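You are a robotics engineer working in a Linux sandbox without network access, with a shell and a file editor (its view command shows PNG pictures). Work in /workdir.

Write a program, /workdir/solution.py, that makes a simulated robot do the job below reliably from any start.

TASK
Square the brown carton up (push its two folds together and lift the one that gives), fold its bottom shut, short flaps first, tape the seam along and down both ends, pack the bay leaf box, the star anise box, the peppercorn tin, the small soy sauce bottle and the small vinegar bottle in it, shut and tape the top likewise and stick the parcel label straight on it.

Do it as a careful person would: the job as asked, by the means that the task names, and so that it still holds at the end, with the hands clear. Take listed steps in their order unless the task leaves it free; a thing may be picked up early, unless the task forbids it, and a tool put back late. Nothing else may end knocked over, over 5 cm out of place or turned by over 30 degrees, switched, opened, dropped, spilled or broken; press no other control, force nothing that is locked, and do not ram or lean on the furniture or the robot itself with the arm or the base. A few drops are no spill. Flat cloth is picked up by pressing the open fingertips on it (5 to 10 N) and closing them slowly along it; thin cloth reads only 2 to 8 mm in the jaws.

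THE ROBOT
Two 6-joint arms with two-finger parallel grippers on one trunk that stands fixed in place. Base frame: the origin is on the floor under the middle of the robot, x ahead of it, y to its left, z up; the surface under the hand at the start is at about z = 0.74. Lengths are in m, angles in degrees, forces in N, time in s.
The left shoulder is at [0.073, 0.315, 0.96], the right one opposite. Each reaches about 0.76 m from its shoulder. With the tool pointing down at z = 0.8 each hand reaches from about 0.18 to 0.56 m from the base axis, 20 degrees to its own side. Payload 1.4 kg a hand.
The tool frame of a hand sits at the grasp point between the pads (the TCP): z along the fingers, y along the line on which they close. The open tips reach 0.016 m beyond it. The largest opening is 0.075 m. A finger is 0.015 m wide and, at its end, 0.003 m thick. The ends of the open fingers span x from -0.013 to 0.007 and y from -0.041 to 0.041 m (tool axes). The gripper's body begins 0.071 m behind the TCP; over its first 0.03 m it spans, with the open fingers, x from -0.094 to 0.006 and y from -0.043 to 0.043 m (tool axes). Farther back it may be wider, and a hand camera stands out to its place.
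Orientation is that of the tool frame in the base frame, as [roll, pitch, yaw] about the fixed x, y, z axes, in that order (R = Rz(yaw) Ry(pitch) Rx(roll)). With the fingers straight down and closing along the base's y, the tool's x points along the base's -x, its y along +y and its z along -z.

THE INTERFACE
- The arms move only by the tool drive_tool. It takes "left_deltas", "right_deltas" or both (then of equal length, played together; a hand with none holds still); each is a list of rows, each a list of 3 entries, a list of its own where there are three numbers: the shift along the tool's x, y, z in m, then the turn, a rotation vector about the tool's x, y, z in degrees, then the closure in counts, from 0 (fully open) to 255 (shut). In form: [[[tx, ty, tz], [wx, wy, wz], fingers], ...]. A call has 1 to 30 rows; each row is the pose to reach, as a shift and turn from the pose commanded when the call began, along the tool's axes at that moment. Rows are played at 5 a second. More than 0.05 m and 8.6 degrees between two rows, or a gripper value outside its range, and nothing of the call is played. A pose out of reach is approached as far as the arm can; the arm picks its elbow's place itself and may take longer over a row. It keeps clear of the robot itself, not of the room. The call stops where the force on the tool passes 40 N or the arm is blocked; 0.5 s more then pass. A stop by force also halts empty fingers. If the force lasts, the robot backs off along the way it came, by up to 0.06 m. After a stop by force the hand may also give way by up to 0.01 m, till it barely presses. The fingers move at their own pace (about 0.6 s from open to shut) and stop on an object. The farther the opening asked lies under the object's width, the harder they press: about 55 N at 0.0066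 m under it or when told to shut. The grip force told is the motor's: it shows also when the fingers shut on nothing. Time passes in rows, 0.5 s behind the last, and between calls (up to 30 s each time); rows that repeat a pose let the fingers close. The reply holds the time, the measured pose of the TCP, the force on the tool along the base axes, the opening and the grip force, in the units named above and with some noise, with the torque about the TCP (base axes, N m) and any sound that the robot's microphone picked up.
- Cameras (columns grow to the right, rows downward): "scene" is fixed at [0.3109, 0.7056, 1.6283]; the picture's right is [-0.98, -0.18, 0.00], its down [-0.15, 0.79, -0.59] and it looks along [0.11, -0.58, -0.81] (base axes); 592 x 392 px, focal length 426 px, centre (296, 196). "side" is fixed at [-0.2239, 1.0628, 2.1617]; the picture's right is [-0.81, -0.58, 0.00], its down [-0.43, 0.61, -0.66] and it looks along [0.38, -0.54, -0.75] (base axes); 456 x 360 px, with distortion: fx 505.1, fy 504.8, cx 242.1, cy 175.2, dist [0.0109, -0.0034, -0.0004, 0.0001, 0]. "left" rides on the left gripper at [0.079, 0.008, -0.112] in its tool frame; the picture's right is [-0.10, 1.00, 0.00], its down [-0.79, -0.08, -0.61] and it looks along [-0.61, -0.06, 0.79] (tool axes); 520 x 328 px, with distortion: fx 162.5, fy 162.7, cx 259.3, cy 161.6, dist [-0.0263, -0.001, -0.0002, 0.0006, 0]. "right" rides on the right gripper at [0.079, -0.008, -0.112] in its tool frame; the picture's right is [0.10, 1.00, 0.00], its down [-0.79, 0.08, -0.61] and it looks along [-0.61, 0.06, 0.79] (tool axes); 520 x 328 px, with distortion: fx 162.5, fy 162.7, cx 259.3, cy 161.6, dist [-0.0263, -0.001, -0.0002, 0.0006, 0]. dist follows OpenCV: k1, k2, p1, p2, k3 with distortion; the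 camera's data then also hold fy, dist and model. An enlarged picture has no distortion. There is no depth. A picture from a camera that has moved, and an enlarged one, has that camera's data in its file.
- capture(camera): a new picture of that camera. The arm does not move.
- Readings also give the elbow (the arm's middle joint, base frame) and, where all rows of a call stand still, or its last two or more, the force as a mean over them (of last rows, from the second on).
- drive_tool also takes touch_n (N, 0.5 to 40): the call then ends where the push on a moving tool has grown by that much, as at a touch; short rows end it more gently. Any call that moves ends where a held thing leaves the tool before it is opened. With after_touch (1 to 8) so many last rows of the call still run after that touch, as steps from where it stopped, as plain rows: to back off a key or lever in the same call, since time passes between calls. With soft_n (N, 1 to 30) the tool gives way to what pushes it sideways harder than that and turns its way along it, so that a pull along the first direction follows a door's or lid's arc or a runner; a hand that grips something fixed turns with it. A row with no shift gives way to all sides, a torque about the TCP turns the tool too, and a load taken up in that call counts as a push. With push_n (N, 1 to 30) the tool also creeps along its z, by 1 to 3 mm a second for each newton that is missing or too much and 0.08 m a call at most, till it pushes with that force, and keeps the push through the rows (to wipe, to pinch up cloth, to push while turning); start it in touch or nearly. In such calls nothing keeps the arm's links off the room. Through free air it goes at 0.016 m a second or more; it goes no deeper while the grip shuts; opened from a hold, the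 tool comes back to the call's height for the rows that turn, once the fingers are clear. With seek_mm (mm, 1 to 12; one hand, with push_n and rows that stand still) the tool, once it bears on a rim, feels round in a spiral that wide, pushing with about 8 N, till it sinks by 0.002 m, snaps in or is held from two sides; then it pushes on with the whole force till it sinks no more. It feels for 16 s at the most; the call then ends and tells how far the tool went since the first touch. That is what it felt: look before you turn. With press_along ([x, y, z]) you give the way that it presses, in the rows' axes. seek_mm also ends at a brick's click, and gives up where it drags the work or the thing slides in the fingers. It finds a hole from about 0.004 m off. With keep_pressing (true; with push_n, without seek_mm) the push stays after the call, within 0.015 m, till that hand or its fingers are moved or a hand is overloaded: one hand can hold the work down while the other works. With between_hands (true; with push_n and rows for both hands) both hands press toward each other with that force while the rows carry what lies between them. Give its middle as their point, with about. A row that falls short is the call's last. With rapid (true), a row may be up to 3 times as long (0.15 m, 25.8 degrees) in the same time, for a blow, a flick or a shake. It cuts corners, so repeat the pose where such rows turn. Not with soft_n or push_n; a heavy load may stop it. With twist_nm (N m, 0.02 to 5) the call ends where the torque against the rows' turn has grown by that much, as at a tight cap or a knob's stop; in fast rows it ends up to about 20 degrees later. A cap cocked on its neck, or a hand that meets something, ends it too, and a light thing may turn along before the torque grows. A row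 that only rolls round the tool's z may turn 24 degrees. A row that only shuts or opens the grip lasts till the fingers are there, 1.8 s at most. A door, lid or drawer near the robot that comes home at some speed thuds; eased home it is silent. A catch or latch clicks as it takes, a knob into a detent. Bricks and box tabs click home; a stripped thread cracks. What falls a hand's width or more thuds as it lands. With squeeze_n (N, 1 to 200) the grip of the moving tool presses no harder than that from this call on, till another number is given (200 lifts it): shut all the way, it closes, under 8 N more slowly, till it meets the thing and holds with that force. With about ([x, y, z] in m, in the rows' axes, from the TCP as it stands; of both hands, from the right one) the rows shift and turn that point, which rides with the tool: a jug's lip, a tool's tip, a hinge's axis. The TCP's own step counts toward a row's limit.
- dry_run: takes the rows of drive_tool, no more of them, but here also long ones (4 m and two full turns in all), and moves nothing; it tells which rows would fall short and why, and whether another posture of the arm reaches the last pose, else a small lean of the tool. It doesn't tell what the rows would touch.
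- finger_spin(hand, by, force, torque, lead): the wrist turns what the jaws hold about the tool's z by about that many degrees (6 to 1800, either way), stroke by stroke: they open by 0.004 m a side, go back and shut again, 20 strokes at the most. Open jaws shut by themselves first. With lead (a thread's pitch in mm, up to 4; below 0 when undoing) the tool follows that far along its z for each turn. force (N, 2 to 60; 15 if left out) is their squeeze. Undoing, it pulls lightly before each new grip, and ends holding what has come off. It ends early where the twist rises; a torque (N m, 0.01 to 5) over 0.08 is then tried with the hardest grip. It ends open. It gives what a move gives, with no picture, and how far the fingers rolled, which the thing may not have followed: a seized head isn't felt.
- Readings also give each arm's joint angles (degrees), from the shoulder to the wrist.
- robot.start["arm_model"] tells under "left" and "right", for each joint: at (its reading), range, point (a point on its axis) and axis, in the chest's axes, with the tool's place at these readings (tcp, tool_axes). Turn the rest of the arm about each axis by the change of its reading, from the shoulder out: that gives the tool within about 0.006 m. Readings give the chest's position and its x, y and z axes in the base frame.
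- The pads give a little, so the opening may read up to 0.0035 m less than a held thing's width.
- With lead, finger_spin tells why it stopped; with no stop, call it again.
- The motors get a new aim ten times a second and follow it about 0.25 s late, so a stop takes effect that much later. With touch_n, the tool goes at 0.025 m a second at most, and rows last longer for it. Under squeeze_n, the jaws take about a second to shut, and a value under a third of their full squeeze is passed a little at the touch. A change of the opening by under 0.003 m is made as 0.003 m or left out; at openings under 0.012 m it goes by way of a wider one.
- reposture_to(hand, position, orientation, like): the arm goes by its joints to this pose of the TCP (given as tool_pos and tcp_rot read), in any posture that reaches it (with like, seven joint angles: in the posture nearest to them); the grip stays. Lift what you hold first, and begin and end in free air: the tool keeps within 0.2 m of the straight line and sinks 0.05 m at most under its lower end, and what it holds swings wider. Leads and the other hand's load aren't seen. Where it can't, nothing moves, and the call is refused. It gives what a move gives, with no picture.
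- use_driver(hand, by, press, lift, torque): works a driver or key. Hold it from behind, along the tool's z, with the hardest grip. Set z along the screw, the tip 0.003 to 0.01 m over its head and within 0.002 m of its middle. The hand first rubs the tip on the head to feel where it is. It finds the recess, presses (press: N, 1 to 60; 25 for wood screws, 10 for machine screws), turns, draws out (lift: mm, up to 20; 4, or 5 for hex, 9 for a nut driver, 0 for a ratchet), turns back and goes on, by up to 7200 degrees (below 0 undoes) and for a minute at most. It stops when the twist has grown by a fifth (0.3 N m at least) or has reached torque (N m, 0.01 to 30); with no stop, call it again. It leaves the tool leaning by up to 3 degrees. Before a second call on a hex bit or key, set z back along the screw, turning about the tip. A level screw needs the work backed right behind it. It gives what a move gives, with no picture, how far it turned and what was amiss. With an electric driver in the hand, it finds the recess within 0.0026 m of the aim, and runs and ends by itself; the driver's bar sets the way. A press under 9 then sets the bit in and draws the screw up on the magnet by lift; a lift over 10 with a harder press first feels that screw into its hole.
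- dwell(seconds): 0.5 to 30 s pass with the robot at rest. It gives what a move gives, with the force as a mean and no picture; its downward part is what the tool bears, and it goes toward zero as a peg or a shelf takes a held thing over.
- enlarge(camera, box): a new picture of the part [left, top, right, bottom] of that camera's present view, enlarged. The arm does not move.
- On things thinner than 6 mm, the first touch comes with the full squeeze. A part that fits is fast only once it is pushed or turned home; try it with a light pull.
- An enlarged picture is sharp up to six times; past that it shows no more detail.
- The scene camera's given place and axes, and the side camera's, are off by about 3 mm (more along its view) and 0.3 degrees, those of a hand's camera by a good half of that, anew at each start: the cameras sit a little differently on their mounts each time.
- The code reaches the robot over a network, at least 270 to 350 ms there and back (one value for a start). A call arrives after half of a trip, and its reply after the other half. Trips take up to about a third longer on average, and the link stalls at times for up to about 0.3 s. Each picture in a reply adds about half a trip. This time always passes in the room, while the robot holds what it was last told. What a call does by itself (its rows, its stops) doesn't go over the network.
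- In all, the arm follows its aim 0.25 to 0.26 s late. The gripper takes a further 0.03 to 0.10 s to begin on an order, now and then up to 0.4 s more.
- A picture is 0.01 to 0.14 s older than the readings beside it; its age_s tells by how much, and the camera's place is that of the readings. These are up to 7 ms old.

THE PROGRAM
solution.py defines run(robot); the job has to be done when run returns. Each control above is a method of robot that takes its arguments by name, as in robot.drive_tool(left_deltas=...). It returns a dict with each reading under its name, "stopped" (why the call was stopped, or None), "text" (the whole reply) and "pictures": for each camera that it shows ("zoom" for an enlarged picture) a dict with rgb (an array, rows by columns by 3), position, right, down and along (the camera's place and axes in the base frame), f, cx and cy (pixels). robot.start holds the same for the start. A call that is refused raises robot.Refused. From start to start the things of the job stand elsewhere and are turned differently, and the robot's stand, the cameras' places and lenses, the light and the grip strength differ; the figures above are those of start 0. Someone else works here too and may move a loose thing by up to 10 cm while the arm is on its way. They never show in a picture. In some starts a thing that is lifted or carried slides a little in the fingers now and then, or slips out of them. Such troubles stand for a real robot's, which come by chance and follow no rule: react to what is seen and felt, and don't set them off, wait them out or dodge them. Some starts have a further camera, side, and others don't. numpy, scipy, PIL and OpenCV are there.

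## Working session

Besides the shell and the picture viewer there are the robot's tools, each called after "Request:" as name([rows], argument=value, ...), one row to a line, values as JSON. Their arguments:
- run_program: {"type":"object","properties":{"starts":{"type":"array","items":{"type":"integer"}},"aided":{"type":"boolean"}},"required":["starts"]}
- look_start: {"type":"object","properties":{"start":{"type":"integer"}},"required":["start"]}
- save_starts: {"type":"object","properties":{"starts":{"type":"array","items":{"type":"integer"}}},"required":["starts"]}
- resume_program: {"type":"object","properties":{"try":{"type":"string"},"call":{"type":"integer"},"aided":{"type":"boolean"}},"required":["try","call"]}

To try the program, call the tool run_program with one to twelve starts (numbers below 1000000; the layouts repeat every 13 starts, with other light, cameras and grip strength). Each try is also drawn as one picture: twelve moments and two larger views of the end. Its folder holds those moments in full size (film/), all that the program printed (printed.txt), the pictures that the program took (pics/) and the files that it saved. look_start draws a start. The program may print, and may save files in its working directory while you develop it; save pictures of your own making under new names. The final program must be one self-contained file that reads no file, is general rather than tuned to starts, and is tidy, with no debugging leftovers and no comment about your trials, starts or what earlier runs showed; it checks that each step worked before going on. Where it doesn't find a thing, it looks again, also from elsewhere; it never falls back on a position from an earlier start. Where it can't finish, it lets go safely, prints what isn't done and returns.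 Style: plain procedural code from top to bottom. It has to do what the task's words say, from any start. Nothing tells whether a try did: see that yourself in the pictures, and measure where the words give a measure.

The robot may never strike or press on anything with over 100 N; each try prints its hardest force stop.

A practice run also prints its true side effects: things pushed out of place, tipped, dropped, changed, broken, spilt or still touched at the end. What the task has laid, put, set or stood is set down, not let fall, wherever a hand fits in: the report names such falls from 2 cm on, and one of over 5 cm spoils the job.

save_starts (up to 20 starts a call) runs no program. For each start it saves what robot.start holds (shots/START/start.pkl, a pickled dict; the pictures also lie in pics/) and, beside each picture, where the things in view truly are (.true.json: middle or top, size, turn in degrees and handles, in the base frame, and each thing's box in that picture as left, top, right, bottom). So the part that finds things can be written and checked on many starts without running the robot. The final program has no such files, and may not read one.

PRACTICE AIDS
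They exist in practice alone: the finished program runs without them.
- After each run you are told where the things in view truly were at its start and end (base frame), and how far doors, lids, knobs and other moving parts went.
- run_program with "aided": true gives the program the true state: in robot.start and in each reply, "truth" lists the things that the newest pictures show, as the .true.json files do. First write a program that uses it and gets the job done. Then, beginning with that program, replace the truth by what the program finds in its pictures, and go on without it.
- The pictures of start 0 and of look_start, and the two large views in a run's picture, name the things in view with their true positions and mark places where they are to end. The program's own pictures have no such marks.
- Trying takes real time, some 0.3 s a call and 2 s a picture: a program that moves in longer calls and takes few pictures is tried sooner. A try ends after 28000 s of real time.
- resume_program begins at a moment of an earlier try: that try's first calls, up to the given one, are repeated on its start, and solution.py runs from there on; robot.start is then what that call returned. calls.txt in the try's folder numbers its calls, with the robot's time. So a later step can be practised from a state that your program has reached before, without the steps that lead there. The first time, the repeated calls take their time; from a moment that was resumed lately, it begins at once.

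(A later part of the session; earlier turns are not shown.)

```bash
cd /workdir; cat new/c_move.py new/d_see.py
```

```text
# ---------------------------------------------------------------- moving

WIDE = 0.075


def begin(robot):
    load_arms(robot.start)
    S.update(robot=robot, reply=robot.start, things={}, opening=dict.fromkeys(HANDS, WIDE), trim=dict.fromkeys(HANDS, NONE))
    S.update(load=dict.fromkeys(HANDS), weight=dict.fromkeys(HANDS, (0, NONE)))
    S.update(sent={hand: read_pose(hand) for hand in HANDS}, told={hand: read_pose(hand) for hand in HANDS})


def read_pose(hand):
    reply = S["reply"]
    return pose(reply[hand + "_tool_pos"], Rot.from_euler("xyz", reply[hand + "_tcp_rot"], degrees=True).as_matrix())


def truly(hand, T):
    return forward(ARM[hand], inverse(READ[hand], T))[0]


def as_read(hand, T):
    """The pose to ask for so that the tool, with the weight it bears, truly comes to T; kept within the joints' ends."""
    arm, (weight, middle) = READ[hand], S["weight"][hand]
    q = inverse(ARM[hand], pushing(hand, T, weight * UP, np.cross(T[:3, :3] @ middle, weight * UP)) if weight else T)
    return forward(arm, np.clip(q, np.maximum(arm["low"] + 1.5, [-999, -999, 19, -999, -999, -999]), arm["high"] - 1.5))[0]


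def here(hand):
    return truly(hand, read_pose(hand))


def told(hand):
    return S["told"][hand]


def tip_of(hand):
    return apply(here(hand), TIP)


def width(hand):
    return S["reply"][hand + "_grip_width"]


def tip_at(place, R, point=TIP):
    return pose(place - R @ point, R)


def play(paths, **options):
    """Plays lists of tool poses, one list for each hand that moves; a stop on the way is trouble."""
    fine = {hand: [S["sent"][hand]] for hand in paths}
    for i in range(max(len(path) for path in paths.values())):
        legs = {hand: (fine[hand][-1], as_read(hand, path[min(i, len(path) - 1)])) for hand, path in paths.items()}
        n = max(len(line(A, B, 0.045, 8.0)) for A, B in legs.values())
        for hand, (A, B) in legs.items():
            fine[hand] += [blend(A, B, (k + 1) / n) for k in range(n)]
    for first in range(1, len(fine[hand]), 30):
        rows = {}
        for hand, path in fine.items():
            closure = round(255 * (1 - S["opening"][hand] / WIDE))
            deltas = [inv(path[first - 1]) @ T for T in path[first:first + 30]]
            rows[hand + "_deltas"] = [[D[:3, 3].tolist(), rotvec(D[:3, :3]).tolist(), closure] for D in deltas]
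            S["sent"][hand] = path[first:first + 30][-1]
        S["reply"] = S["robot"].drive_tool(**rows, **options)
        after_call(paths)  #dbg
        why = S["reply"]["stopped"] or ("out of reach" if "out of reach" in S["reply"]["text"] else None)
        if why:
            for hand in HANDS if S["reply"]["stopped"] else paths:
                S["sent"][hand], S["told"][hand] = read_pose(hand), here(hand)
            raise (Trouble if S["reply"]["stopped"] else FellShort)(f"the arm stopped ({why})")
    S["told"].update({hand: path[-1] for hand, path in paths.items()})


def route(hand, goals, step=0.03, turn=7.0):
    return [T for A, B in zip([told(hand)] + list(goals), goals) for T in line(A, B, step, turn)]


def go(hand, *goals, step=0.03, turn=7.0):
    play({hand: route(hand, goals, step, turn)})


def together(goals, step=0.025, turn=7.0):
    play({hand: route(hand, way, step, turn) for hand, way in goals.items()})


def settle(hand, T, tries=2):
    """Makes up for the joints' friction until the tool rests at T."""
    for _ in range(tries):
        now, C = here(hand), told(hand)
        if np.linalg.norm(apply(T, TIP) - apply(now, TIP)) < 0.002:
            break
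        go(hand, moved(C, apply(T, TIP) - apply(now, TIP)))


def jaws(hand, opening, **options):
    S["opening"][hand] = opening
    play({hand: [told(hand)] * 2}, **options)


def wait(seconds):
    S["reply"] = S["robot"].dwell(seconds=seconds)


def way_to(hand, T, blocks, opening=None, other=None):
    """A clear path for a hand, past the other hand where it is or where it is said to be."""
    opening = S["opening"][hand] if opening is None else opening
    balls = outline(OTHER[hand], here(OTHER[hand]) if other is None else other)
    if S["load"][OTHER[hand]] is not None:
        balls = np.vstack([balls, carried(here(OTHER[hand]), S["load"][OTHER[hand]])])
    path, room = passage(hand, told(hand), T, blocks, balls, max(opening, width(hand)), S["load"][hand])
    if room < 0.2: log("  travel", hand, "room", round(room, 2))  #dbg
    S["opening"][hand], S["trim"][hand] = opening, NONE
    return path


def travel(hand, T, blocks, opening=None):
    """Takes a hand to T along a clear path; where the robot cuts that short, it plans anew from there."""
    for tries_left in (2, 1, 0):
        try:
            return play({hand: way_to(hand, T, blocks, opening)})
        except FellShort:
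            log("  fell short", hand, mm(apart(here(hand), T)[0]))  #dbg
            if not tries_left:
                raise


def pushing(hand, T, force=NONE, moment=NONE):
    """The pose to ask for so that the soft joints hold the tool at T while it gives this force and moment."""
    q = inverse(ARM[hand], T)
    _, points, axes = forward(ARM[hand], q)
    torque = np.cross(axes, T[:3, 3] - points) @ force + axes @ moment
    return forward(ARM[hand], q + np.degrees(torque / STIFFNESS))[0]


def effort(T, force=NONE, moment=NONE, free=NONE, point=TIP):
    """What a hand is to do: be at T and push; along free, the work decides where its point comes to rest."""
    return T, force, moment, free, point


def servo(efforts, step=0.008):
    """One step of pushing, for one hand or both; learns from where they come to rest and returns by how much they miss."""
    together({hand: [moved(pushing(hand, T, force, moment), S["trim"][hand])] for hand, (T, force, moment, _, _) in efforts.items()}, step, 5.0)
    misses = {}
    for hand, (T, _, _, free, point) in efforts.items():
        misses[hand] = miss = apply(here(hand), point) - apply(T, point)
        S["trim"][hand] = np.clip(S["trim"][hand] - 0.7 * (miss - free * (miss @ free)), -0.035, 0.035)
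    return misses


def rest_pose(hand):
    return pose([0.27, SIDE[hand] * 0.33, 1.0], leaning(0, 22))


# ---------------------------------------------------------------- pictures

LENS = np.array([0.079, 0.0, -0.112])


def about(point, six):
    return pose(point) @ nudge(six) @ pose(-point)


def camera_pose(picture):
    """Where the camera truly was: its given pose, put right by what is known of the arm or the stand."""
    camera, given = picture["camera"], picture["given"]
    if camera not in HANDS:
        return S["stands"][camera] @ given
    return truly(camera, picture["read"]) @ ARM[camera]["mount"] @ inv(picture["read"]) @ given


def robot_balls():
    balls = []
    for hand in HANDS:
        T = here(hand)
        q, _, links = postures(ARM[hand], T[None])
        points = forward(ARM[hand], q[0])[1]
        balls += [carried(T, hand_balls(width(hand))), np.column_stack([links[0], LINK_RADII]), beads(points[0], points[1], 0.06), beads(points[1], points[2], 0.045)]
    return np.vstack(balls)


def develop(camera, given, read, balls):
    """A picture without distortion, with its camera's true pose and, for each pixel, how far one sees before the robot is in the way."""
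    rgb, f, cx, cy = np.ascontiguousarray(given["rgb"]), given["f"], given["cx"], given["cy"]
    valid = np.ones(rgb.shape[:2], np.uint8)
    if given.get("dist") is not None:
        lens = np.array([[f, 0, cx], [0, given["fy"], cy], [0, 0, 1]])
        cx, cy, size = cx + 20, cy + 10, (rgb.shape[1] + 40, rgb.shape[0] + 20)
        maps = cv2.initUndistortRectifyMap(lens, np.array(given["dist"], float), None, np.array([[f, 0, cx], [0, f, cy], [0, 0, 1]]), size, cv2.CV_32FC1)
        rgb, valid = cv2.remap(rgb, *maps, cv2.INTER_CUBIC, borderMode=cv2.BORDER_REPLICATE), cv2.remap(valid, *maps, cv2.INTER_NEAREST)
    axes = Rot.from_matrix(np.column_stack([given["right"], given["down"], given["along"]])).as_matrix()
    picture = dict(camera=camera, rgb=rgb, f=f, centre=np.array([cx, cy]), given=pose(given["position"], axes), read=read)
    picture["T"] = camera_pose(picture)
    h, w = valid.shape
    ways = rays(picture, np.stack(np.meshgrid(np.arange(0, w, 3) + 1, np.arange(0, h, 3) + 1), -1)).astype(np.float32)
    sight = np.full(ways.shape[:2], 9.0, np.float32)
    for ball in balls:
        to = (ball[:3] - picture["T"][:3, 3]).astype(np.float32)
        if to @ to > (ball[3] + 0.03) ** 2:
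            along = ways @ to
            hit = (along > 0) & (to @ to - along ** 2 < (ball[3] + 0.004) ** 2)
            sight[hit] = np.minimum(sight[hit], along[hit])
    sight = cv2.erode(sight, np.ones((3, 3), np.uint8)).repeat(3, 0).repeat(3, 1)[:h, :w]
    picture["sight"] = sight * cv2.erode(valid, np.ones((5, 5), np.uint8), borderValue=0)
    return picture


def look(camera, middle=None, radius=0.2):
    """A new picture; a fixed camera is enlarged on a place if one is given."""
    if middle is None or camera in HANDS:
        reply = S["robot"].capture(camera=camera)
        given = reply["pictures"][camera]
    else:
        whole = S["whole"][camera]
        uv, distance = project(whole, middle)
        size = np.array(whole["size"], float)
        half = size / 2 * min(2 * whole["f"] * radius / distance / size[1], 0.99)
        uv = np.clip(uv - whole["shift"], half, size - half)
        reply = S["robot"].enlarge(camera=camera, box=[round(v) for v in np.r_[uv - half, uv + half]])
        given = reply["pictures"]["zoom"]
    picture = develop(camera, given, read_pose(camera) if camera in HANDS else None, robot_balls())
    after_look(reply, picture)  #dbg
    return picture


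def project(picture, points):
    """Pixels and distances of points."""
    d = (np.asarray(points) - picture["T"][:3, 3]) @ picture["T"][:3, :3]
    return picture["centre"] + picture["f"] * d[..., :2] / np.maximum(d[..., 2:], 1e-3), np.linalg.norm(d, axis=-1)


def rays(picture, uv):
    xy = (np.asarray(uv) - picture["centre"]) / picture["f"]
    return unit(np.concatenate([xy, np.ones_like(xy[..., :1])], -1)) @ picture["T"][:3, :3].T


def on_level(picture, uv, z):
    way, eye = rays(picture, uv), picture["T"][:3, 3]
    return eye + way * (z - eye[2]) / np.minimum(way[..., 2:], -1e-3)


def sample(image, uv, how=cv2.INTER_LINEAR):
    """An image's values at pixels; zero outside it."""
    flat = np.clip(uv.reshape(-1, 2), -9, 9999).astype(np.float32)
    padded = np.concatenate([flat, np.zeros((-len(flat) % 256 or 256, 2), np.float32)]).reshape(-1, 256, 2)
    return cv2.remap(image, padded, None, how).reshape((-1,) + image.shape[2:])[:len(flat)].reshape(uv.shape[:-1] + image.shape[2:])


def in_sight(picture, points):
    uv, distance = project(picture, points)
    return sample(picture["sight"], uv, cv2.INTER_NEAREST) > distance + 0.01


# ---------------------------------------------------------------- measuring the arms

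SURVEY = [(14, 20, 89, 62, 118, 101), (-23, 34, 94, 73, 54, 70), (-21, 22, 112, 14, 24, 41), (-23, 49, 73, 75, 22, 6),
          (42, -28, 91, 67, 107, -12), (33, 5, 131, 11, 145, -26), (38, 8, 135, 15, 153, -77), (28, 13, 101, 56, 86, -89)]
VIEWS = [aim([0, 0, -1], X)] + [aim([a, b, -0.3], -UP) for a, b in ((1, 0), (0, 1), (0, -1), (-1, 0))]
ARM_DOUBT = [0.008] * 3 + [0.05] * 3 + [0.005] * 3 + [0.007, 0.02, 0.007] + [0.0025] * 3 + [0.004] * 3
STAND_DOUBT = [0.0035] * 3 + [0.005] * 3


def landmarks(picture):
    """Directions (in the camera's axes) and descriptions of the marks in a picture, found in views that are square to the room."""
    sift = cv2.SIFT_create(contrastThreshold=0.012, edgeThreshold=12)
    grey, free = cv2.cvtColor(picture["rgb"], cv2.COLOR_RGB2GRAY), (picture["sight"] > 5).astype(np.uint8)
    f = 260 if picture["camera"] in HANDS else 330
    n = int(1.1 * f)
    grid = np.stack([*np.meshgrid(np.arange(-n, n) / f, np.arange(-n, n) / f), np.ones((2 * n, 2 * n))], -1)
    ways, looks = [], []
    for view in VIEWS:
        uv = project(picture, picture["T"][:3, 3] + grid @ view.T)[0]
        mask = cv2.erode(sample(free, uv, cv2.INTER_NEAREST), np.ones((9, 9), np.uint8))
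        if mask.mean() < 0.03:
            continue
        image = sample(grey, uv, cv2.INTER_CUBIC)
        found = sorted(sift.detect(image, mask), key=lambda mark: -mark.response)[:500]
        marks = [cv2.KeyPoint(*at, size, 0, 0, octave) for at, size, octave in {(m.pt, m.size, m.octave) for m in found if m.size > 2.2}]
        if marks:
            marks, described = sift.compute(image, marks)
            at = (np.array([mark.pt for mark in marks]) - n) / f
            ways.append(unit(np.column_stack([at, np.ones(len(at))])) @ view.T @ picture["T"][:3, :3])
            looks.append(np.sqrt(described / described.sum(1, keepdims=True)))
    return np.vstack(ways), np.vstack(looks)


def skew(a, b, base):
    """By what angle two lines of sight, from the two ends of a base, miss each other."""
    na, nb = np.cross(base, a), np.cross(base, b)
    return (na * b).sum(-1) / np.sqrt((na ** 2).sum(-1) + (nb ** 2).sum(-1) + 1e-12)


def same_marks(pictures):
    """Rows of (one picture, another, the direction of a mark in the one, its direction in the other)."""
    marks, rows = [landmarks(picture) for picture in pictures], []
    for i, j in itertools.combinations(range(len(pictures)), 2):
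        (a, looks_a), (b, looks_b), A, B = marks[i], marks[j], pictures[i]["T"], pictures[j]["T"]
        base = B[:3, 3] - A[:3, 3]
        if np.linalg.norm(base) > 0.04:
            alike = looks_a @ looks_b.T
            k = alike.argmax(1)
            second = np.where(b[k] @ b.T > 0.9997, 0, alike).max(1)
            good = (alike.argmax(0)[k] == np.arange(len(a))) & (1 - alike.max(1) < 0.56 * (1 - second))
            good &= np.abs(skew(a @ A[:3, :3].T, b[k] @ B[:3, :3].T, base)) < 0.11
            if good.sum() >= 5:
                rows += [(i, j, *a[n], *b[k[n]]) for n in np.flatnonzero(good)]
    return np.array(rows).reshape(-1, 8)


def set_flaws(flaws):
    for hand, own in zip(HANDS, flaws[:36].reshape(2, 3, 6)):
        ARM[hand].update(off=np.degrees(own[0]), seat=about(READ[hand]["point"][0], own[1]), mount=about(LENS, own[2]))
    for (camera, whole), own in zip(S["whole"].items(), flaws[36:].reshape(-1, 6)):
        S["stands"][camera] = about(whole["given"][:3, 3], own)


def tip_height(T):
    return apply(T, [[-0.013, 0, 0.016], [0.007, 0, 0.016]])[:, 2].min()


def solve_flaws(pictures, rows, touches=()):
    """Finds the joints' offsets and the seats of arms and cameras under which all the pictures agree; returns how many marks bear them out.

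    Touches are (hand, pose as read, height of what the fingertips rested on)."""
    first, second = rows[:, :2].astype(int).T
    doubt = np.array(ARM_DOUBT * 2 + STAND_DOUBT * len(S["whole"]))

    def misses(flaws):
        set_flaws(flaws)
        T = np.array([camera_pose(picture) for picture in pictures])
        A, B = T[first], T[second]
        return np.r_[skew(np.einsum("nij,nj->ni", A[:, :3, :3], rows[:, 2:5]), np.einsum("nij,nj->ni", B[:, :3, :3], rows[:, 5:]), B[:, :3, 3] - A[:, :3, 3]),
                     [tip_height(truly(hand, read)) - height for hand, read, height in touches]]

    flaws, pair = np.zeros(len(doubt)), first * len(pictures) + second
    for scale in (0.06, 0.04, 0.02, 0.012, 0.008, 0.005, 0.004, 0.004, 0.004):
        miss = misses(flaws)
        slopes = np.column_stack([(misses(flaws + step) - miss) / 1e-5 for step in 1e-5 * np.eye(len(flaws))])
        weight = 1 / (1 + (miss[:len(rows)] / scale) ** 2) ** 2
        weight = np.r_[weight / scale ** 2 / (1 + np.bincount(pair, weight)[pair] / 15), [0.001 ** -2] * len(touches)]
        flaws = flaws - np.linalg.solve(slopes.T @ (slopes * weight[:, None]) + np.diag(doubt ** -2), slopes.T @ (weight * miss) + flaws / doubt ** 2)
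    good = np.abs(misses(flaws)) < 0.006
    for picture in pictures:
        picture["T"] = camera_pose(picture)
    log("flaws", len(rows), good.sum(), np.degrees(flaws[:6]).round(1), np.degrees(flaws[18:24]).round(1), (misses(flaws)[len(rows):] * 1000).round(1))  #dbg
    return good.sum()


def open_cameras():
    S.update(stands={}, whole={})
    for camera, given in S["robot"].start["pictures"].items():
        if camera not in HANDS:
            S["stands"][camera] = pose()
            whole = develop(camera, given, None, robot_balls())
            S["whole"][camera] = dict(whole, size=given["rgb"].shape[1::-1], shift=whole["centre"] - [given["cx"], given["cy"]])


def measure_arms():
    """Looks round with both hands, high over the table, and learns where the arms truly are; returns the pictures and their marks."""
    high = [block(pose(), [0.2, -1, 0.6], [1.2, 1, 0.85]), block(pose(), [0.58, -0.35, 0.6], [1.2, 0.45, 1.06])]
    for hand in ("right", "left"):
        travel(hand, rest_pose(hand), high)
    pictures = list(S["whole"].values())
    for shift in (0, 7):
        for q in SURVEY:
            ends = {hand: forward(ARM[hand], np.add(q, [shift, -shift, 0, 0, 0, shift]))[0] for hand in HANDS}
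            play({hand: way_to(hand, ends[hand], high + [block(pose(), [-0.3, 0, 0.6], [1, -SIDE[hand], 1.6])]) for hand in HANDS})
            pictures += [look(hand) for hand in HANDS]
        rows = same_marks(pictures)
        if solve_flaws(pictures, rows) > 500:
            return pictures, rows
    raise Trouble("the pictures do not show where the arms are")
```

```bash
cd /workdir; cat new/e_things.py new/f_shapes.py new/g_room.py
```

```text
# ---------------------------------------------------------------- finding the coloured things

def patch(colour, middle, u, v, step=0.005):
    """Probes (place, normal, area, colour) on a rectangle with half sides u and v; it faces along u x v."""
    a, b = (np.linspace(-1, 1, 2 * max(2, round(2 * np.linalg.norm(w) / step)) + 1)[1::2] for w in (u, v))
    places = (middle + a[:, None, None] * u + b[:, None] * v).reshape(-1, 3)
    normal = np.cross(u, v)
    return np.column_stack([places, np.tile([*unit(normal), 4 * np.linalg.norm(normal) / len(places), COLOURS.index(colour)], (len(places), 1))])


def brick(colour, low, high, faces="xXyYZ", step=0.005):
    middle, half = (np.array(high) + low) / 2, np.diag(np.subtract(high, low)) / 2
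    parts = []
    for face in faces:
        k, sign = "xyz".index(face.lower()), 1 if face.isupper() else -1
        parts.append(patch(colour, middle + sign * half[k], sign * half[(k + 1) % 3], half[(k + 2) % 3], step))
    return np.vstack(parts)


def frame_of(colour, low, high, wide, z=0.0):
    """Probes on a flat band round a rectangle."""
    (x0, y0), (x1, y1) = low, high
    sides = [(x0 - wide, y0, x0, y1), (x1, y0, x1 + wide, y1), (x0, y0 - wide, x1, y0), (x0, y1, x1, y1 + wide)]
    return np.vstack([brick(colour, [a, b, z - 0.001], [c, d, z], "Z", 0.008) for a, b, c, d in sides])


def turned(profile, middle=NONE, step=0.004):
    """Probes on a turned shape; its profile is a list of (colour, radius, height, next radius, next height), going up and in."""
    rows = []
    for colour, r0, z0, r1, z1 in profile:
        length = math.hypot(r1 - r0, z1 - z0)
        rings = max(1, round(length / step))
        for s in (np.arange(rings) + 0.5) / rings:
            r, z = r0 + s * (r1 - r0), z0 + s * (z1 - z0)
            n = max(5, round(2 * math.pi * r / step))
            for a in (np.arange(n) + s * rings) * 360 / n:
                out = np.array([cos(a), sin(a), 0])
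                rows.append([*(middle + r * out + z * UP), *((out * (z1 - z0) + UP * (r0 - r1)) / length), 2 * math.pi * r / n * length / rings, COLOURS.index(colour)])
    return np.array(rows)


def spice_box(colour, size):
    x, y, z = np.array(size) / 2
    return np.vstack([brick(colour, [-x, -y, -z], [x, y, z], "xXyYz"), brick(colour, [-x, y / 2, 0], [x, y, z], "Z"), brick("bright", [-x, -y, 0], [x, y / 2, z], "Z")])


def weighed(probes, factor):
    return probes * [1, 1, 1, 1, 1, 1, factor, 1]


def bottle(cap, contents):
    body = [("white", 0.022, 0.005, 0.022, 0.039), (cap, 0.022, 0.039, 0.022, 0.046), (contents, 0.022, 0.047, 0.02, 0.058), (contents, 0.02, 0.058, 0.0135, 0.066)]
    return np.vstack([turned(body, -0.0405 * UP), weighed(turned([(cap, 0.0125, 0.067, 0.0125, 0.081), (cap, 0.0125, 0.081, 0, 0.081)], -0.0405 * UP, 0.003), 4)])


COLOURS = ["bright", "white", "green", "blue", "red", "orange", "roll", "purple", "dark", "wood", "table", "other", "dull"]
GOODS = {
    "bay leaf box": dict(size=np.array([0.048, 0.085, 0.032]), round=False, probes=spice_box("green", [0.048, 0.085, 0.032])),
    "star anise box": dict(size=np.array([0.045, 0.065, 0.04]), round=False, probes=spice_box("orange", [0.045, 0.065, 0.04])),
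    "peppercorn tin": dict(size=np.array([0.05, 0.05, 0.056]), round=True, probes=turned(
        [("white", 0.024, 0.004, 0.024, 0.036), ("dark", 0.024, 0.038, 0.024, 0.043), ("white", 0.025, 0.045, 0.025, 0.056), ("white", 0.025, 0.056, 0, 0.056),
         ("other", 0.035, 0.064, 0.029, 0.056)], -0.028 * UP)),
    "small soy sauce bottle": dict(size=np.array([0.044, 0.044, 0.081]), round=True, probes=bottle("green", "dark")),
    "small vinegar bottle": dict(size=np.array([0.044, 0.044, 0.081]), round=True, probes=bottle("blue", "wood"))}
HUB = np.array([0.039, 0.01, 0.0])
GUN_PROBES = np.vstack([brick("red", [-0.1535, -0.028, -0.018], [-0.03, -0.006, 0.018], "xyYZ", 0.006),
                        turned([("red", 0.037, 0.028, 0, 0.028), ("roll", 0.053, -0.022, 0.053, 0.025), ("roll", 0.053, 0.025, 0.04, 0.025)], HUB, 0.006)])
LABEL_PROBES = brick("bright", [-0.038, -0.057, -0.001], [0.038, 0.057, 0], "Z")
HALF_LABEL_PROBES = np.vstack([LABEL_PROBES, weighed(frame_of("dull", [-0.038, -0.057], [0.038, 0.057], 0.012), 2)])
HALF_LABEL_PROBES = HALF_LABEL_PROBES[HALF_LABEL_PROBES[:, 1] > 0]
FEEDER_PROBES = np.vstack([brick("dark", [-0.058, -0.026, -0.075], [0.058, 0.082, 0], "xXY", 0.012), brick("dark", [-0.058, 0.059, -0.01], [0.058, 0.082, 0], "Z"),
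                           brick("dark", [-0.058, -0.026, -0.01], [-0.04, 0.059, 0], "Z"), brick("dark", [0.04, -0.026, -0.01], [0.058, 0.059, 0], "Z")])
TRAY_PROBES = np.vstack([frame_of("purple", [-0.08, -0.14], [0.08, 0.14], 0.013), frame_of("wood", [-0.1, -0.16], [0.1, 0.16], 0.008)])
BOARD = pose(NONE, aim([-sin(60), 0, cos(60)], UP))
BOARD_PROBES = np.vstack([frame_of("white", [-0.2, 0.012], [0.2, 0.293], 0.012), frame_of("other", [-0.212, 0], [0.212, 0.305], 0.02),
                          weighed(brick("white", [-0.2, 0, -0.001], [0.2, 0.3, 0], "Z", 0.02), 0.3)])
TABLE_GRID = np.stack([*np.meshgrid(np.arange(0.3, 0.75, 0.01), np.arange(-0.6, 0.65, 0.01))], -1).reshape(-1, 2)


def ramp(value, none, full):
    return np.clip((value - none) / (full - none), 0, 1)


def colours(picture):
    """For each of the colours a map from -1 (not this colour) to 1; the table's wood is the standard for hue and brightness."""
    if "colours" not in picture:
        logs = np.log(cv2.GaussianBlur(picture["rgb"].astype(np.float32), (0, 0), 0.7) + 8)
        hues = np.dstack([logs[..., 0] - logs[..., 1], logs[..., 2] - logs[..., 1], logs.mean(2)])
        spots = np.column_stack([TABLE_GRID, np.full(len(TABLE_GRID), TABLE)])
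        wood = sample(hues, project(picture, spots[in_sight(picture, spots)])[0])
        wood = wood[(np.abs(wood[:, 0] - 0.28) < 0.17) & (np.abs(wood[:, 1] + 0.39) < 0.17)]
        known = S.setdefault("wood", {})
        if len(wood) > 150:
            known[picture["camera"]] = np.r_[np.median(wood[:, :2], 0), np.percentile(wood[:, 2], 60)]
        a, b, light = (hues - known.get(picture["camera"], [0.27, -0.39, 4.8])).astype(np.float32).transpose(2, 0, 1)
        grey = ramp(np.hypot(a + 0.18, b - 0.29), 0.25, 0.14)
        maps = dict(
            bright=ramp(light, -0.1, 0.2) * ramp(b - a, 0.12, 0.25), white=grey * ramp(light, -0.85, -0.5),
            green=ramp(a, -0.25, -0.38) * ramp(b + a, 0.05, -0.1), blue=ramp(b, 0.42, 0.55) * ramp(a, -0.15, -0.28),
            red=ramp(a, 0.15, 0.3) * ramp(a + b, 0.25, 0.45) * ramp(b - a, 0.15, 0), orange=ramp(a, 0.08, 0.2) * ramp(b, 0.25, 0.1),
            roll=ramp(a - b, 0.2, 0.45), purple=ramp(b, 0.38, 0.52) * ramp(a, -0.2, -0.08),
            dark=ramp(light, -0.1, -0.35) * ramp(b, 0, 0.12) * ramp(b, 0.58, 0.45), wood=ramp(np.hypot(a, b), 0.26, 0.14))
        maps["table"] = maps["wood"] * ramp(light, -0.65, -0.4)
        maps["other"] = 1 - maps["white"] * ramp(light, -0.3, 0)
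        maps["dull"] = 1 - maps["bright"]
        picture["colours"] = np.vstack([2 * maps[name] - 1 for name in COLOURS]).astype(np.float32)
    return picture["colours"]


def fineness(picture, place):
    """How much a picture counts for something at this place, by its pixels to the millimetre."""
    return min(picture["f"] / project(picture, place)[1] / 1000, 1.2) ** 2


def colour_match(picture, probes, T):
    """How well a picture agrees with a thing's probes at each of many poses, from -1 to 1; what is hidden counts as 0."""
    turn = T[:, :3, :3].transpose(0, 2, 1)
    places = T[:, None, :3, 3] + probes[:, :3] @ turn
    uv, distance = project(picture, places)
    facing = ((probes[:, 3:6] @ turn) * (picture["T"][:3, 3] - places)).sum(-1) / distance
    weight = probes[:, 6] * np.maximum(facing - 0.1, 0)
    seen = sample(picture["sight"], uv, cv2.INTER_NEAREST) > distance + 0.01
    uv[..., 1] += probes[:, 7] * len(picture["rgb"])
    return (weight * seen * sample(colours(picture), uv)).sum(1) / (weight.sum(1) + 0.03 * probes[:, 6].sum())


def best_of(score, guess, spread, rounds=7, n=150):
    """Improves a guess of some numbers by trying many near it; returns them with their score."""
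    dice, guess, cover = np.random.default_rng(0), np.array(guess, float), np.diag(np.square(spread))
    for _ in range(rounds):
        tries = dice.multivariate_normal(guess, cover, n)
        tries[0] = guess
        good = tries[np.argsort(-score(tries))[:n // 8]]
        guess, cover = good.mean(0), 0.25 * cover + np.cov(good.T)
    return guess, score(guess[None])[0]


def flat_poses(numbers, z):
    return pose(np.column_stack([numbers[:, :2], np.full(len(numbers), z)]), rot(UP, numbers[:, 2]))


def lattice(low, high, step, yaws):
    return np.stack(np.meshgrid(np.arange(low[0], high[0], step), np.arange(low[1], high[1], step), yaws), -1).reshape(-1, 3)


def peaks(numbers, scores, count, gap):
    """The best few of many poses that are not beside one another."""
    picks, scores = [], scores.copy()
    for _ in range(count):
        picks.append(numbers[scores.argmax()])
        scores[np.linalg.norm((numbers - picks[-1])[:, :3] * [1, 1, 0.0008], axis=1) < gap] = -9
    return picks


def find(pictures, probes, z, low, high, yaws, step=0.012, rest=np.eye(4)):
    """The pose (x, y and yaw within bounds) at which a thing best fits the pictures, and how well it fits the best of them."""
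    few, numbers = probes[np.random.default_rng(0).choice(len(probes), 100, p=probes[:, 6] / probes[:, 6].sum())], lattice(low, high, step, yaws)
    few[:, 6] = 1
    places = np.column_stack([numbers[::37, :2], np.full(len(numbers[::37]), z)])
    pictures = sorted(pictures, key=lambda picture: -in_sight(picture, places).mean() * fineness(picture, places.mean(0)) ** 0.5)[:8]
    rough = sum(np.concatenate([colour_match(picture, few, T @ rest) for T in np.array_split(flat_poses(numbers, z), 1 + len(numbers) // 4000)]) for picture in pictures)
    results = []
    for start in peaks(numbers, rough, 3, 2 * step):
        weights = np.array([fineness(picture, [*start[:2], z]) for picture in pictures])
        used = np.argsort(-weights * [max(colour_match(picture, probes, flat_poses(start[None], z) @ rest)[0] + 0.3, 0.01) for picture in pictures])[:4]

        def score(tries):
            return sum(weights[k] * colour_match(pictures[k], probes[::1 + len(probes) // 500], flat_poses(tries, z) @ rest) for k in used) / weights[used].sum()

        results.append(best_of(score, start, [0.6 * step, 0.6 * step, 8 if len(yaws) > 1 else 0.01]))
    numbers = max(results, key=lambda result: result[1])[0]
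    T = flat_poses(numbers[None], z) @ rest
    return T[0], max(colour_match(picture, probes, T)[0] for picture in pictures)


# ---------------------------------------------------------------- the table and the flat carton, seen from above

CELL, CORNER = 0.002, np.array([0.1, -0.9])
CELLS = CORNER + CELL * np.stack(np.meshgrid(np.arange(340), np.arange(720), indexing="ij"), -1)


def from_above(pictures, z, values):
    """The mean, over the pictures that see each cell of a level, of values(picture, the cells' pixels, which of them are seen); and its weight."""
    places, total, weights = np.dstack([CELLS, np.full(CELLS.shape[:2], z)]), 0, 0
    for picture in pictures:
        uv, distance = project(picture, places)
        seen = (sample(picture["sight"], uv, cv2.INTER_NEAREST) > distance + 0.01).astype(np.float32)
        weight = seen * np.minimum(picture["f"] * (picture["T"][2, 3] - z) / distance ** 2 / 600, 1) ** 2
        total, weights = total + weight * values(picture, uv, seen), weights + weight
    return (total / (weights + 0.01)).astype(np.float32), weights


def table_edges(pictures):
    """The x of the table's near edge and the y of its right edge."""
    bare = from_above(pictures, TABLE, lambda picture, uv, seen: sample(colours(picture), uv + [0, COLOURS.index("table") * len(picture["rgb"])]))[0]
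    x, y = CELLS[:, 0, 0], CELLS[0, :, 1]
    near = x[np.cumsum(np.percentile(bare[:, np.abs(y) < 0.45], 60, axis=1) - 0.3).argmin()]
    return near, y[np.cumsum(np.percentile(bare[(x > near + 0.02) & (x < near + 0.45)], 85, axis=0) - 0.3).argmin()]


def dark_lines(picture, uv, seen):
    light = seen * np.log(sample(picture["rgb"][..., 0].astype(np.float32), uv) + 8)
    wide, narrow = (cv2.GaussianBlur(light, (0, 0), size) / (cv2.GaussianBlur(seen, (0, 0), size) + 1e-4) for size in (4, 0.8))
    return np.clip(wide - narrow, -0.15, 0.15)


def find_flat(pictures, low, high):
    """The flat carton by its outline, creases and slots: a frame under the middle of its lower long wall, and how clearly it shows."""
    lines = from_above(pictures, TABLE + 0.008, dark_lines)[0]
    dark, busy = np.clip(lines / 0.03, -1, 1), np.minimum(cv2.blur(np.abs(lines), (5, 5)) / 0.02, 1)
    lengthwise = np.vstack([np.linspace([x, 0.1, 0], [x, -0.25, 0], 14) for x in (-0.126, -0.0505, 0.0505, 0.126)])
    crosswise = np.vstack([np.linspace([-0.12, y, 0], [0.12, y, 0], 12) for y in (0.11, -0.038, -0.042, -0.26)])
    plain = np.array([[x, y, 0] for x in (-0.09, -0.02, 0.02, 0.09) for y in (0.08, 0.035, -0.01, -0.07, -0.12, -0.17, -0.22)])

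    def score(tries):
        T = flat_poses(tries, 0)
        return sum(weight * sample(image, ((T[:, None, :2, 3] + P @ T[:, :2, :3].transpose(0, 2, 1) - CORNER) / CELL)[..., ::-1]).mean(1)
                   for weight, image, P in ((0.55, dark, lengthwise), (0.55, dark, crosswise), (-0.4, busy, plain)))

    tries = lattice(low, high, 0.004, np.arange(-24, 25, 2))
    starts = peaks(tries, np.concatenate([score(part) for part in np.array_split(tries, 30)]), 3, 0.03)
    _, (_, second), (numbers, best) = sorted((best_of(score, start, [0.003, 0.003, 1.5]) for start in starts), key=lambda result: result[1])
    return flat_poses(numbers[None], TABLE)[0], best + 2 * (best - second)


# ---------------------------------------------------------------- the shapes of carton and tape gun

HALF = np.array([0.075, 0.11, 0.049])
CARD, FLAP, SHORT_FLAP = 0.0035, 0.0775, 0.0765
FLAPS = {"left": Y, "right": -Y, "far": X, "near": -X}
OPEN = dict.fromkeys(FLAPS, 0.0)
SHUT = dict.fromkeys(FLAPS, 90.0)
ON_FLAPS, ON_SIDE, ON_BOTTOM = HALF[2] + FLAP, HALF[0] + CARD, HALF[2] + CARD
TOP, END, TAPE = HALF[2] + CARD, HALF[1] + CARD, 0.048


def flap_frame(name, angle, end=1):
    """A frame on a flap's hinge, in the carton's frame: x along the hinge, y out of the flap's outer face, z toward its free edge."""
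    out, up = FLAPS[name], end * UP
    z, y = cos(angle) * up - sin(angle) * out, cos(angle) * out + sin(angle) * up
    return pose(out * HALF + up * (HALF[2] - CARD * (name in HANDS)), np.column_stack([np.cross(y, z), y, z]))


def panels(upper, lower):
    """The walls and flaps of the squared carton, by name, each as a frame and two corners."""
    parts = {}
    for name in FLAPS:
        wide, long, inset = (HALF[0], SHORT_FLAP, CARD) if name in HANDS else (HALF[1], FLAP, 0)
        parts[name + " wall"] = flap_frame(name, 0), [-wide, 0, 2 * (inset - HALF[2])], [wide, CARD, 0]
        parts[name] = flap_frame(name, upper[name]), [0.003 - wide, 0, 0], [wide - 0.003, CARD, long]
        parts[name + " below"] = flap_frame(name, lower[name], -1), [0.003 - wide, 0, 0], [wide - 0.003, CARD, long]
    return parts


def carton_blocks(B, upper, lower, but=()):
    return [block(B @ F, low, high) for name, (F, low, high) in panels(upper, lower).items() if name not in but]


def flap_grip(name, angle, along, slant, flip, deep, tilt=0.0):
    """The tool's pose, in the carton's frame, for pinching a flap with fingers that slant along its free edge."""
    R = rot(X, -tilt) @ aim([-sin(slant), 0, -cos(slant)], flip * Y)
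    return flap_frame(name, angle) @ pose([along, CARD / 2, FLAP - deep], R)


def tipped(xy, yaw, tip, lift=0.0, closed=ON_FLAPS):
    """The carton resting on the table, from lying with its upper flaps toward the robot (tip 0) to standing (tip 90)."""
    return pose([*xy, TABLE + closed * sin(tip) + ON_SIDE * cos(tip) + lift], rot(UP, yaw) @ rot(Y, tip - 90))


ROLLER, ROLLER_RADIUS = np.array([0.1415, -0.0505, 0.0]), 0.012
GUN_WEIGHT, GUN_MIDDLE, GUN_LYING = 4.0, np.array([0.02, 0.0, 0.0]), TABLE + 0.029
GUN_BALLS = np.vstack([beads([-0.14, -0.017, 0], [-0.04, -0.017, 0], 0.017), [[*(HUB + 0.027 * rot(UP, a)[0]), 0.029] for a in range(0, 360, 60)],
                       beads(ROLLER - 0.017 * UP, ROLLER + 0.017 * UP, ROLLER_RADIUS, n=3), beads([0.105, -0.025, -0.011], [0.105, -0.025, 0.011], 0.018, n=2)])
CARRYING = pose([-0.066, -0.017, -0.003], leaning(0, 30))
WORKING = pose([-0.066, -0.017, -0.003], leaning(0, 10, 180))


def gun_blocks(G):
    return [block(G, [-0.1535, -0.028, -0.018], [-0.026, -0.006, 0.018]), block(G, [-0.03, -0.045, -0.029], [0.092, 0.063, 0.029]),
            block(G, [0.09, -0.063, -0.029], [0.154, -0.01, 0.029])]


def rolling(y, z, slope):
    """The gun, in the carton's frame, with its roller over the seam at y and z and its handle rising at a slope toward +y."""
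    R = rot(UP, -90) @ rot(Y, slope) @ rot(X, 90)
    return pose([0, y, z] - R @ ROLLER, R)


# ---------------------------------------------------------------- the room

def room(*but):
    """Blocks that fill what stands in the room, except for the things named; a flap's name leaves out that flap."""
    things, (near, right) = S["things"], S["edges"]
    blocks = [block(pose(), [near, -1.2, 0.6], [1.2, 1.2, TABLE]), block(things["board"], [-0.212, 0, -0.1], [0.212, 0.305, 0.003]),
              block(pose(), [near + 0.1, right - 0.06, 0], [1.2, -2, 2]), block(pose(), [near + 0.1, right + 1.33, 0], [1.2, 2, 2]),
              block(things["feeder"], [-0.06, -0.028, -0.075], [0.06, 0.085, -0.001])]
    if "label" not in but and "label" in things:
        blocks.append(block(things["label"], [-0.038, -0.057, -0.002], [0.038, 0, 0]))
    if "gun" not in but and "gun" in things:
        blocks += gun_blocks(things["gun"])
    if "carton" not in but and S["upper"]:
        blocks += carton_blocks(things["carton"], S["upper"], S["lower"], but)
    elif "carton" not in but:
        blocks.append(block(things["carton"], [-0.127, -0.26, 0], [0.127, 0.11, 0.008]))
    return blocks + [block(things[name], -good["size"] / 2, good["size"] / 2) for name, good in GOODS.items() if name in things and name not in but]


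def glance(place, radius=0.2, hands=HANDS):
    """Pictures of a place from the fixed cameras and from those hands that see it."""
    pictures = [look(camera, place, radius) for camera in S["whole"]]
    for hand in hands:
        lens = here(hand) @ pose(LENS)
        if unit(place - lens[:3, 3]) @ lens[:3, :3] @ [-0.61, 0, 0.79] > 0.55:
            pictures.append(look(hand))
    return pictures


def search(name, pictures, near=None, within=0.13):
    """A thing's pose and whether it shows clearly; it is sought near a place if one is given."""
    low, high = ((0.25, -0.7), (0.8, 0.75)) if near is None else (near[:2] - within, near[:2] + within)
    if name == "carton":
        T, score = find_flat(pictures, np.maximum(low, (0.3, -0.15)), np.minimum(high, (0.66, 0.4)))
    elif name == "board":
        T, score = find(pictures, BOARD_PROBES, TABLE + 0.005, (0.52, -0.3), (0.85, 0.25), np.arange(-18, 19, 6), 0.02, BOARD)
    elif name == "gun":
        T, score = find(pictures, GUN_PROBES, GUN_LYING, low, high, np.arange(-180, 180, 15), 0.02)
    elif name == "label":
        T, score = find(pictures, np.vstack([LABEL_PROBES, weighed(FEEDER_PROBES, 0.3)]), TABLE + 0.075, low, high, np.arange(-140, -39, 10), 0.016)
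    elif name == "tray":
        T, score = find(pictures, TRAY_PROBES, TABLE + 0.012, low, high, np.arange(0, 180, 10), 0.02)
    else:
        good = GOODS[name]
        T, score = find(pictures, good["probes"], TABLE + 0.004 + good["size"][2] / 2, low, high,
                        [0] if good["round"] else np.arange(-180, 180, 15), 0.008 if good["round"] else 0.012)
    log("  seen", name, T[:3, 3], round(yaw_of(T)), round(score, 2), true_miss(name, T))  #dbg
    return T, score > 0.4


def find_all(pictures):
    things = S["things"]
    for name in ["carton", "board", "gun", "label", "tray", *GOODS]:
        near = things["tray"][:3, 3] if name in GOODS else None
        things[name], clear = search(name, pictures, near, 0.15)
        if not clear:
            things[name], clear = search(name, glance(things[name][:3, 3], 0.3) + pictures, near, 0.2)
        if not clear:
            raise Trouble(f"the {name} is not to be seen")
    things["feeder"] = things["label"]
    S["edges"] = table_edges(pictures)


def survey():
    open_cameras()
    pictures, rows = measure_arms()
    S.update(survey=([{key: picture[key] for key in ("camera", "given", "read")} for picture in pictures], rows), upper=None, lower=None)
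    for hand in HANDS:
        travel(hand, rest_pose(hand), [block(pose(), [0.2, -1, 0.6], [1.2, 1, 0.85])])
    pictures += [look(camera, np.array([0.48, y, TABLE]), 0.22) for camera in S["whole"] for y in (-0.35, 0.0, 0.4)] + [look(hand) for hand in HANDS]
    find_all(pictures)


def lookout(hand, place, facing=UP):
    """A free pose from which a hand's camera sees a place well, from the side that the place faces."""
    T = forward(ARM[hand], np.random.default_rng(0).uniform([-55, -25, 50, -10, 30, -100], [55, 60, 140, 75, 150, 100], (6000, 6)))[0]
    to = place - T[:, :3, 3] - T[:, :3, :3] @ LENS
    view = np.minimum((unit(to) * (T[:, :3, :3] @ [-0.2, 0, 0.98])).sum(1), 0.85) + np.minimum(-unit(to) @ facing, 0.65) - 2 * np.abs(np.linalg.norm(to, axis=1) - 0.27)
    few = np.argsort(-view)[:600]
    score = ease(hand, T[few], room(), outline(OTHER[hand], here(OTHER[hand])), width(hand), S["load"][hand], 0.06, 0.0)
    return T[few][(2 * np.minimum(score, 0.7) + view[few]).argmax()]


def look_again(name, hands=HANDS):
    """Finds a thing anew near where it was last seen, at need from elsewhere; tells whether it and the hands have stayed where they were."""
    before, pictures = S["things"][name], []
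    for k, radius in enumerate((0.25 if name == "carton" else 0.2, 0.33, 0.25)):
        for hand in hands if k == 2 else ():
            travel(hand, lookout(hand, before[:3, 3]), room())
        pictures = pictures * (k < 2) + glance(before[:3, 3], radius, hands)
        T, clear = search(name, pictures, before[:3, 3], 0.13 if k < 2 else 0.2)
        if clear:
            S["things"][name], S["last seen in"] = T, pictures
            distance, angle = apart(before, T)
            return k < 2 and distance < 0.02 and (angle < 12 or name in GOODS and GOODS[name]["round"])
    raise Trouble(f"the {name} is not to be seen")
```

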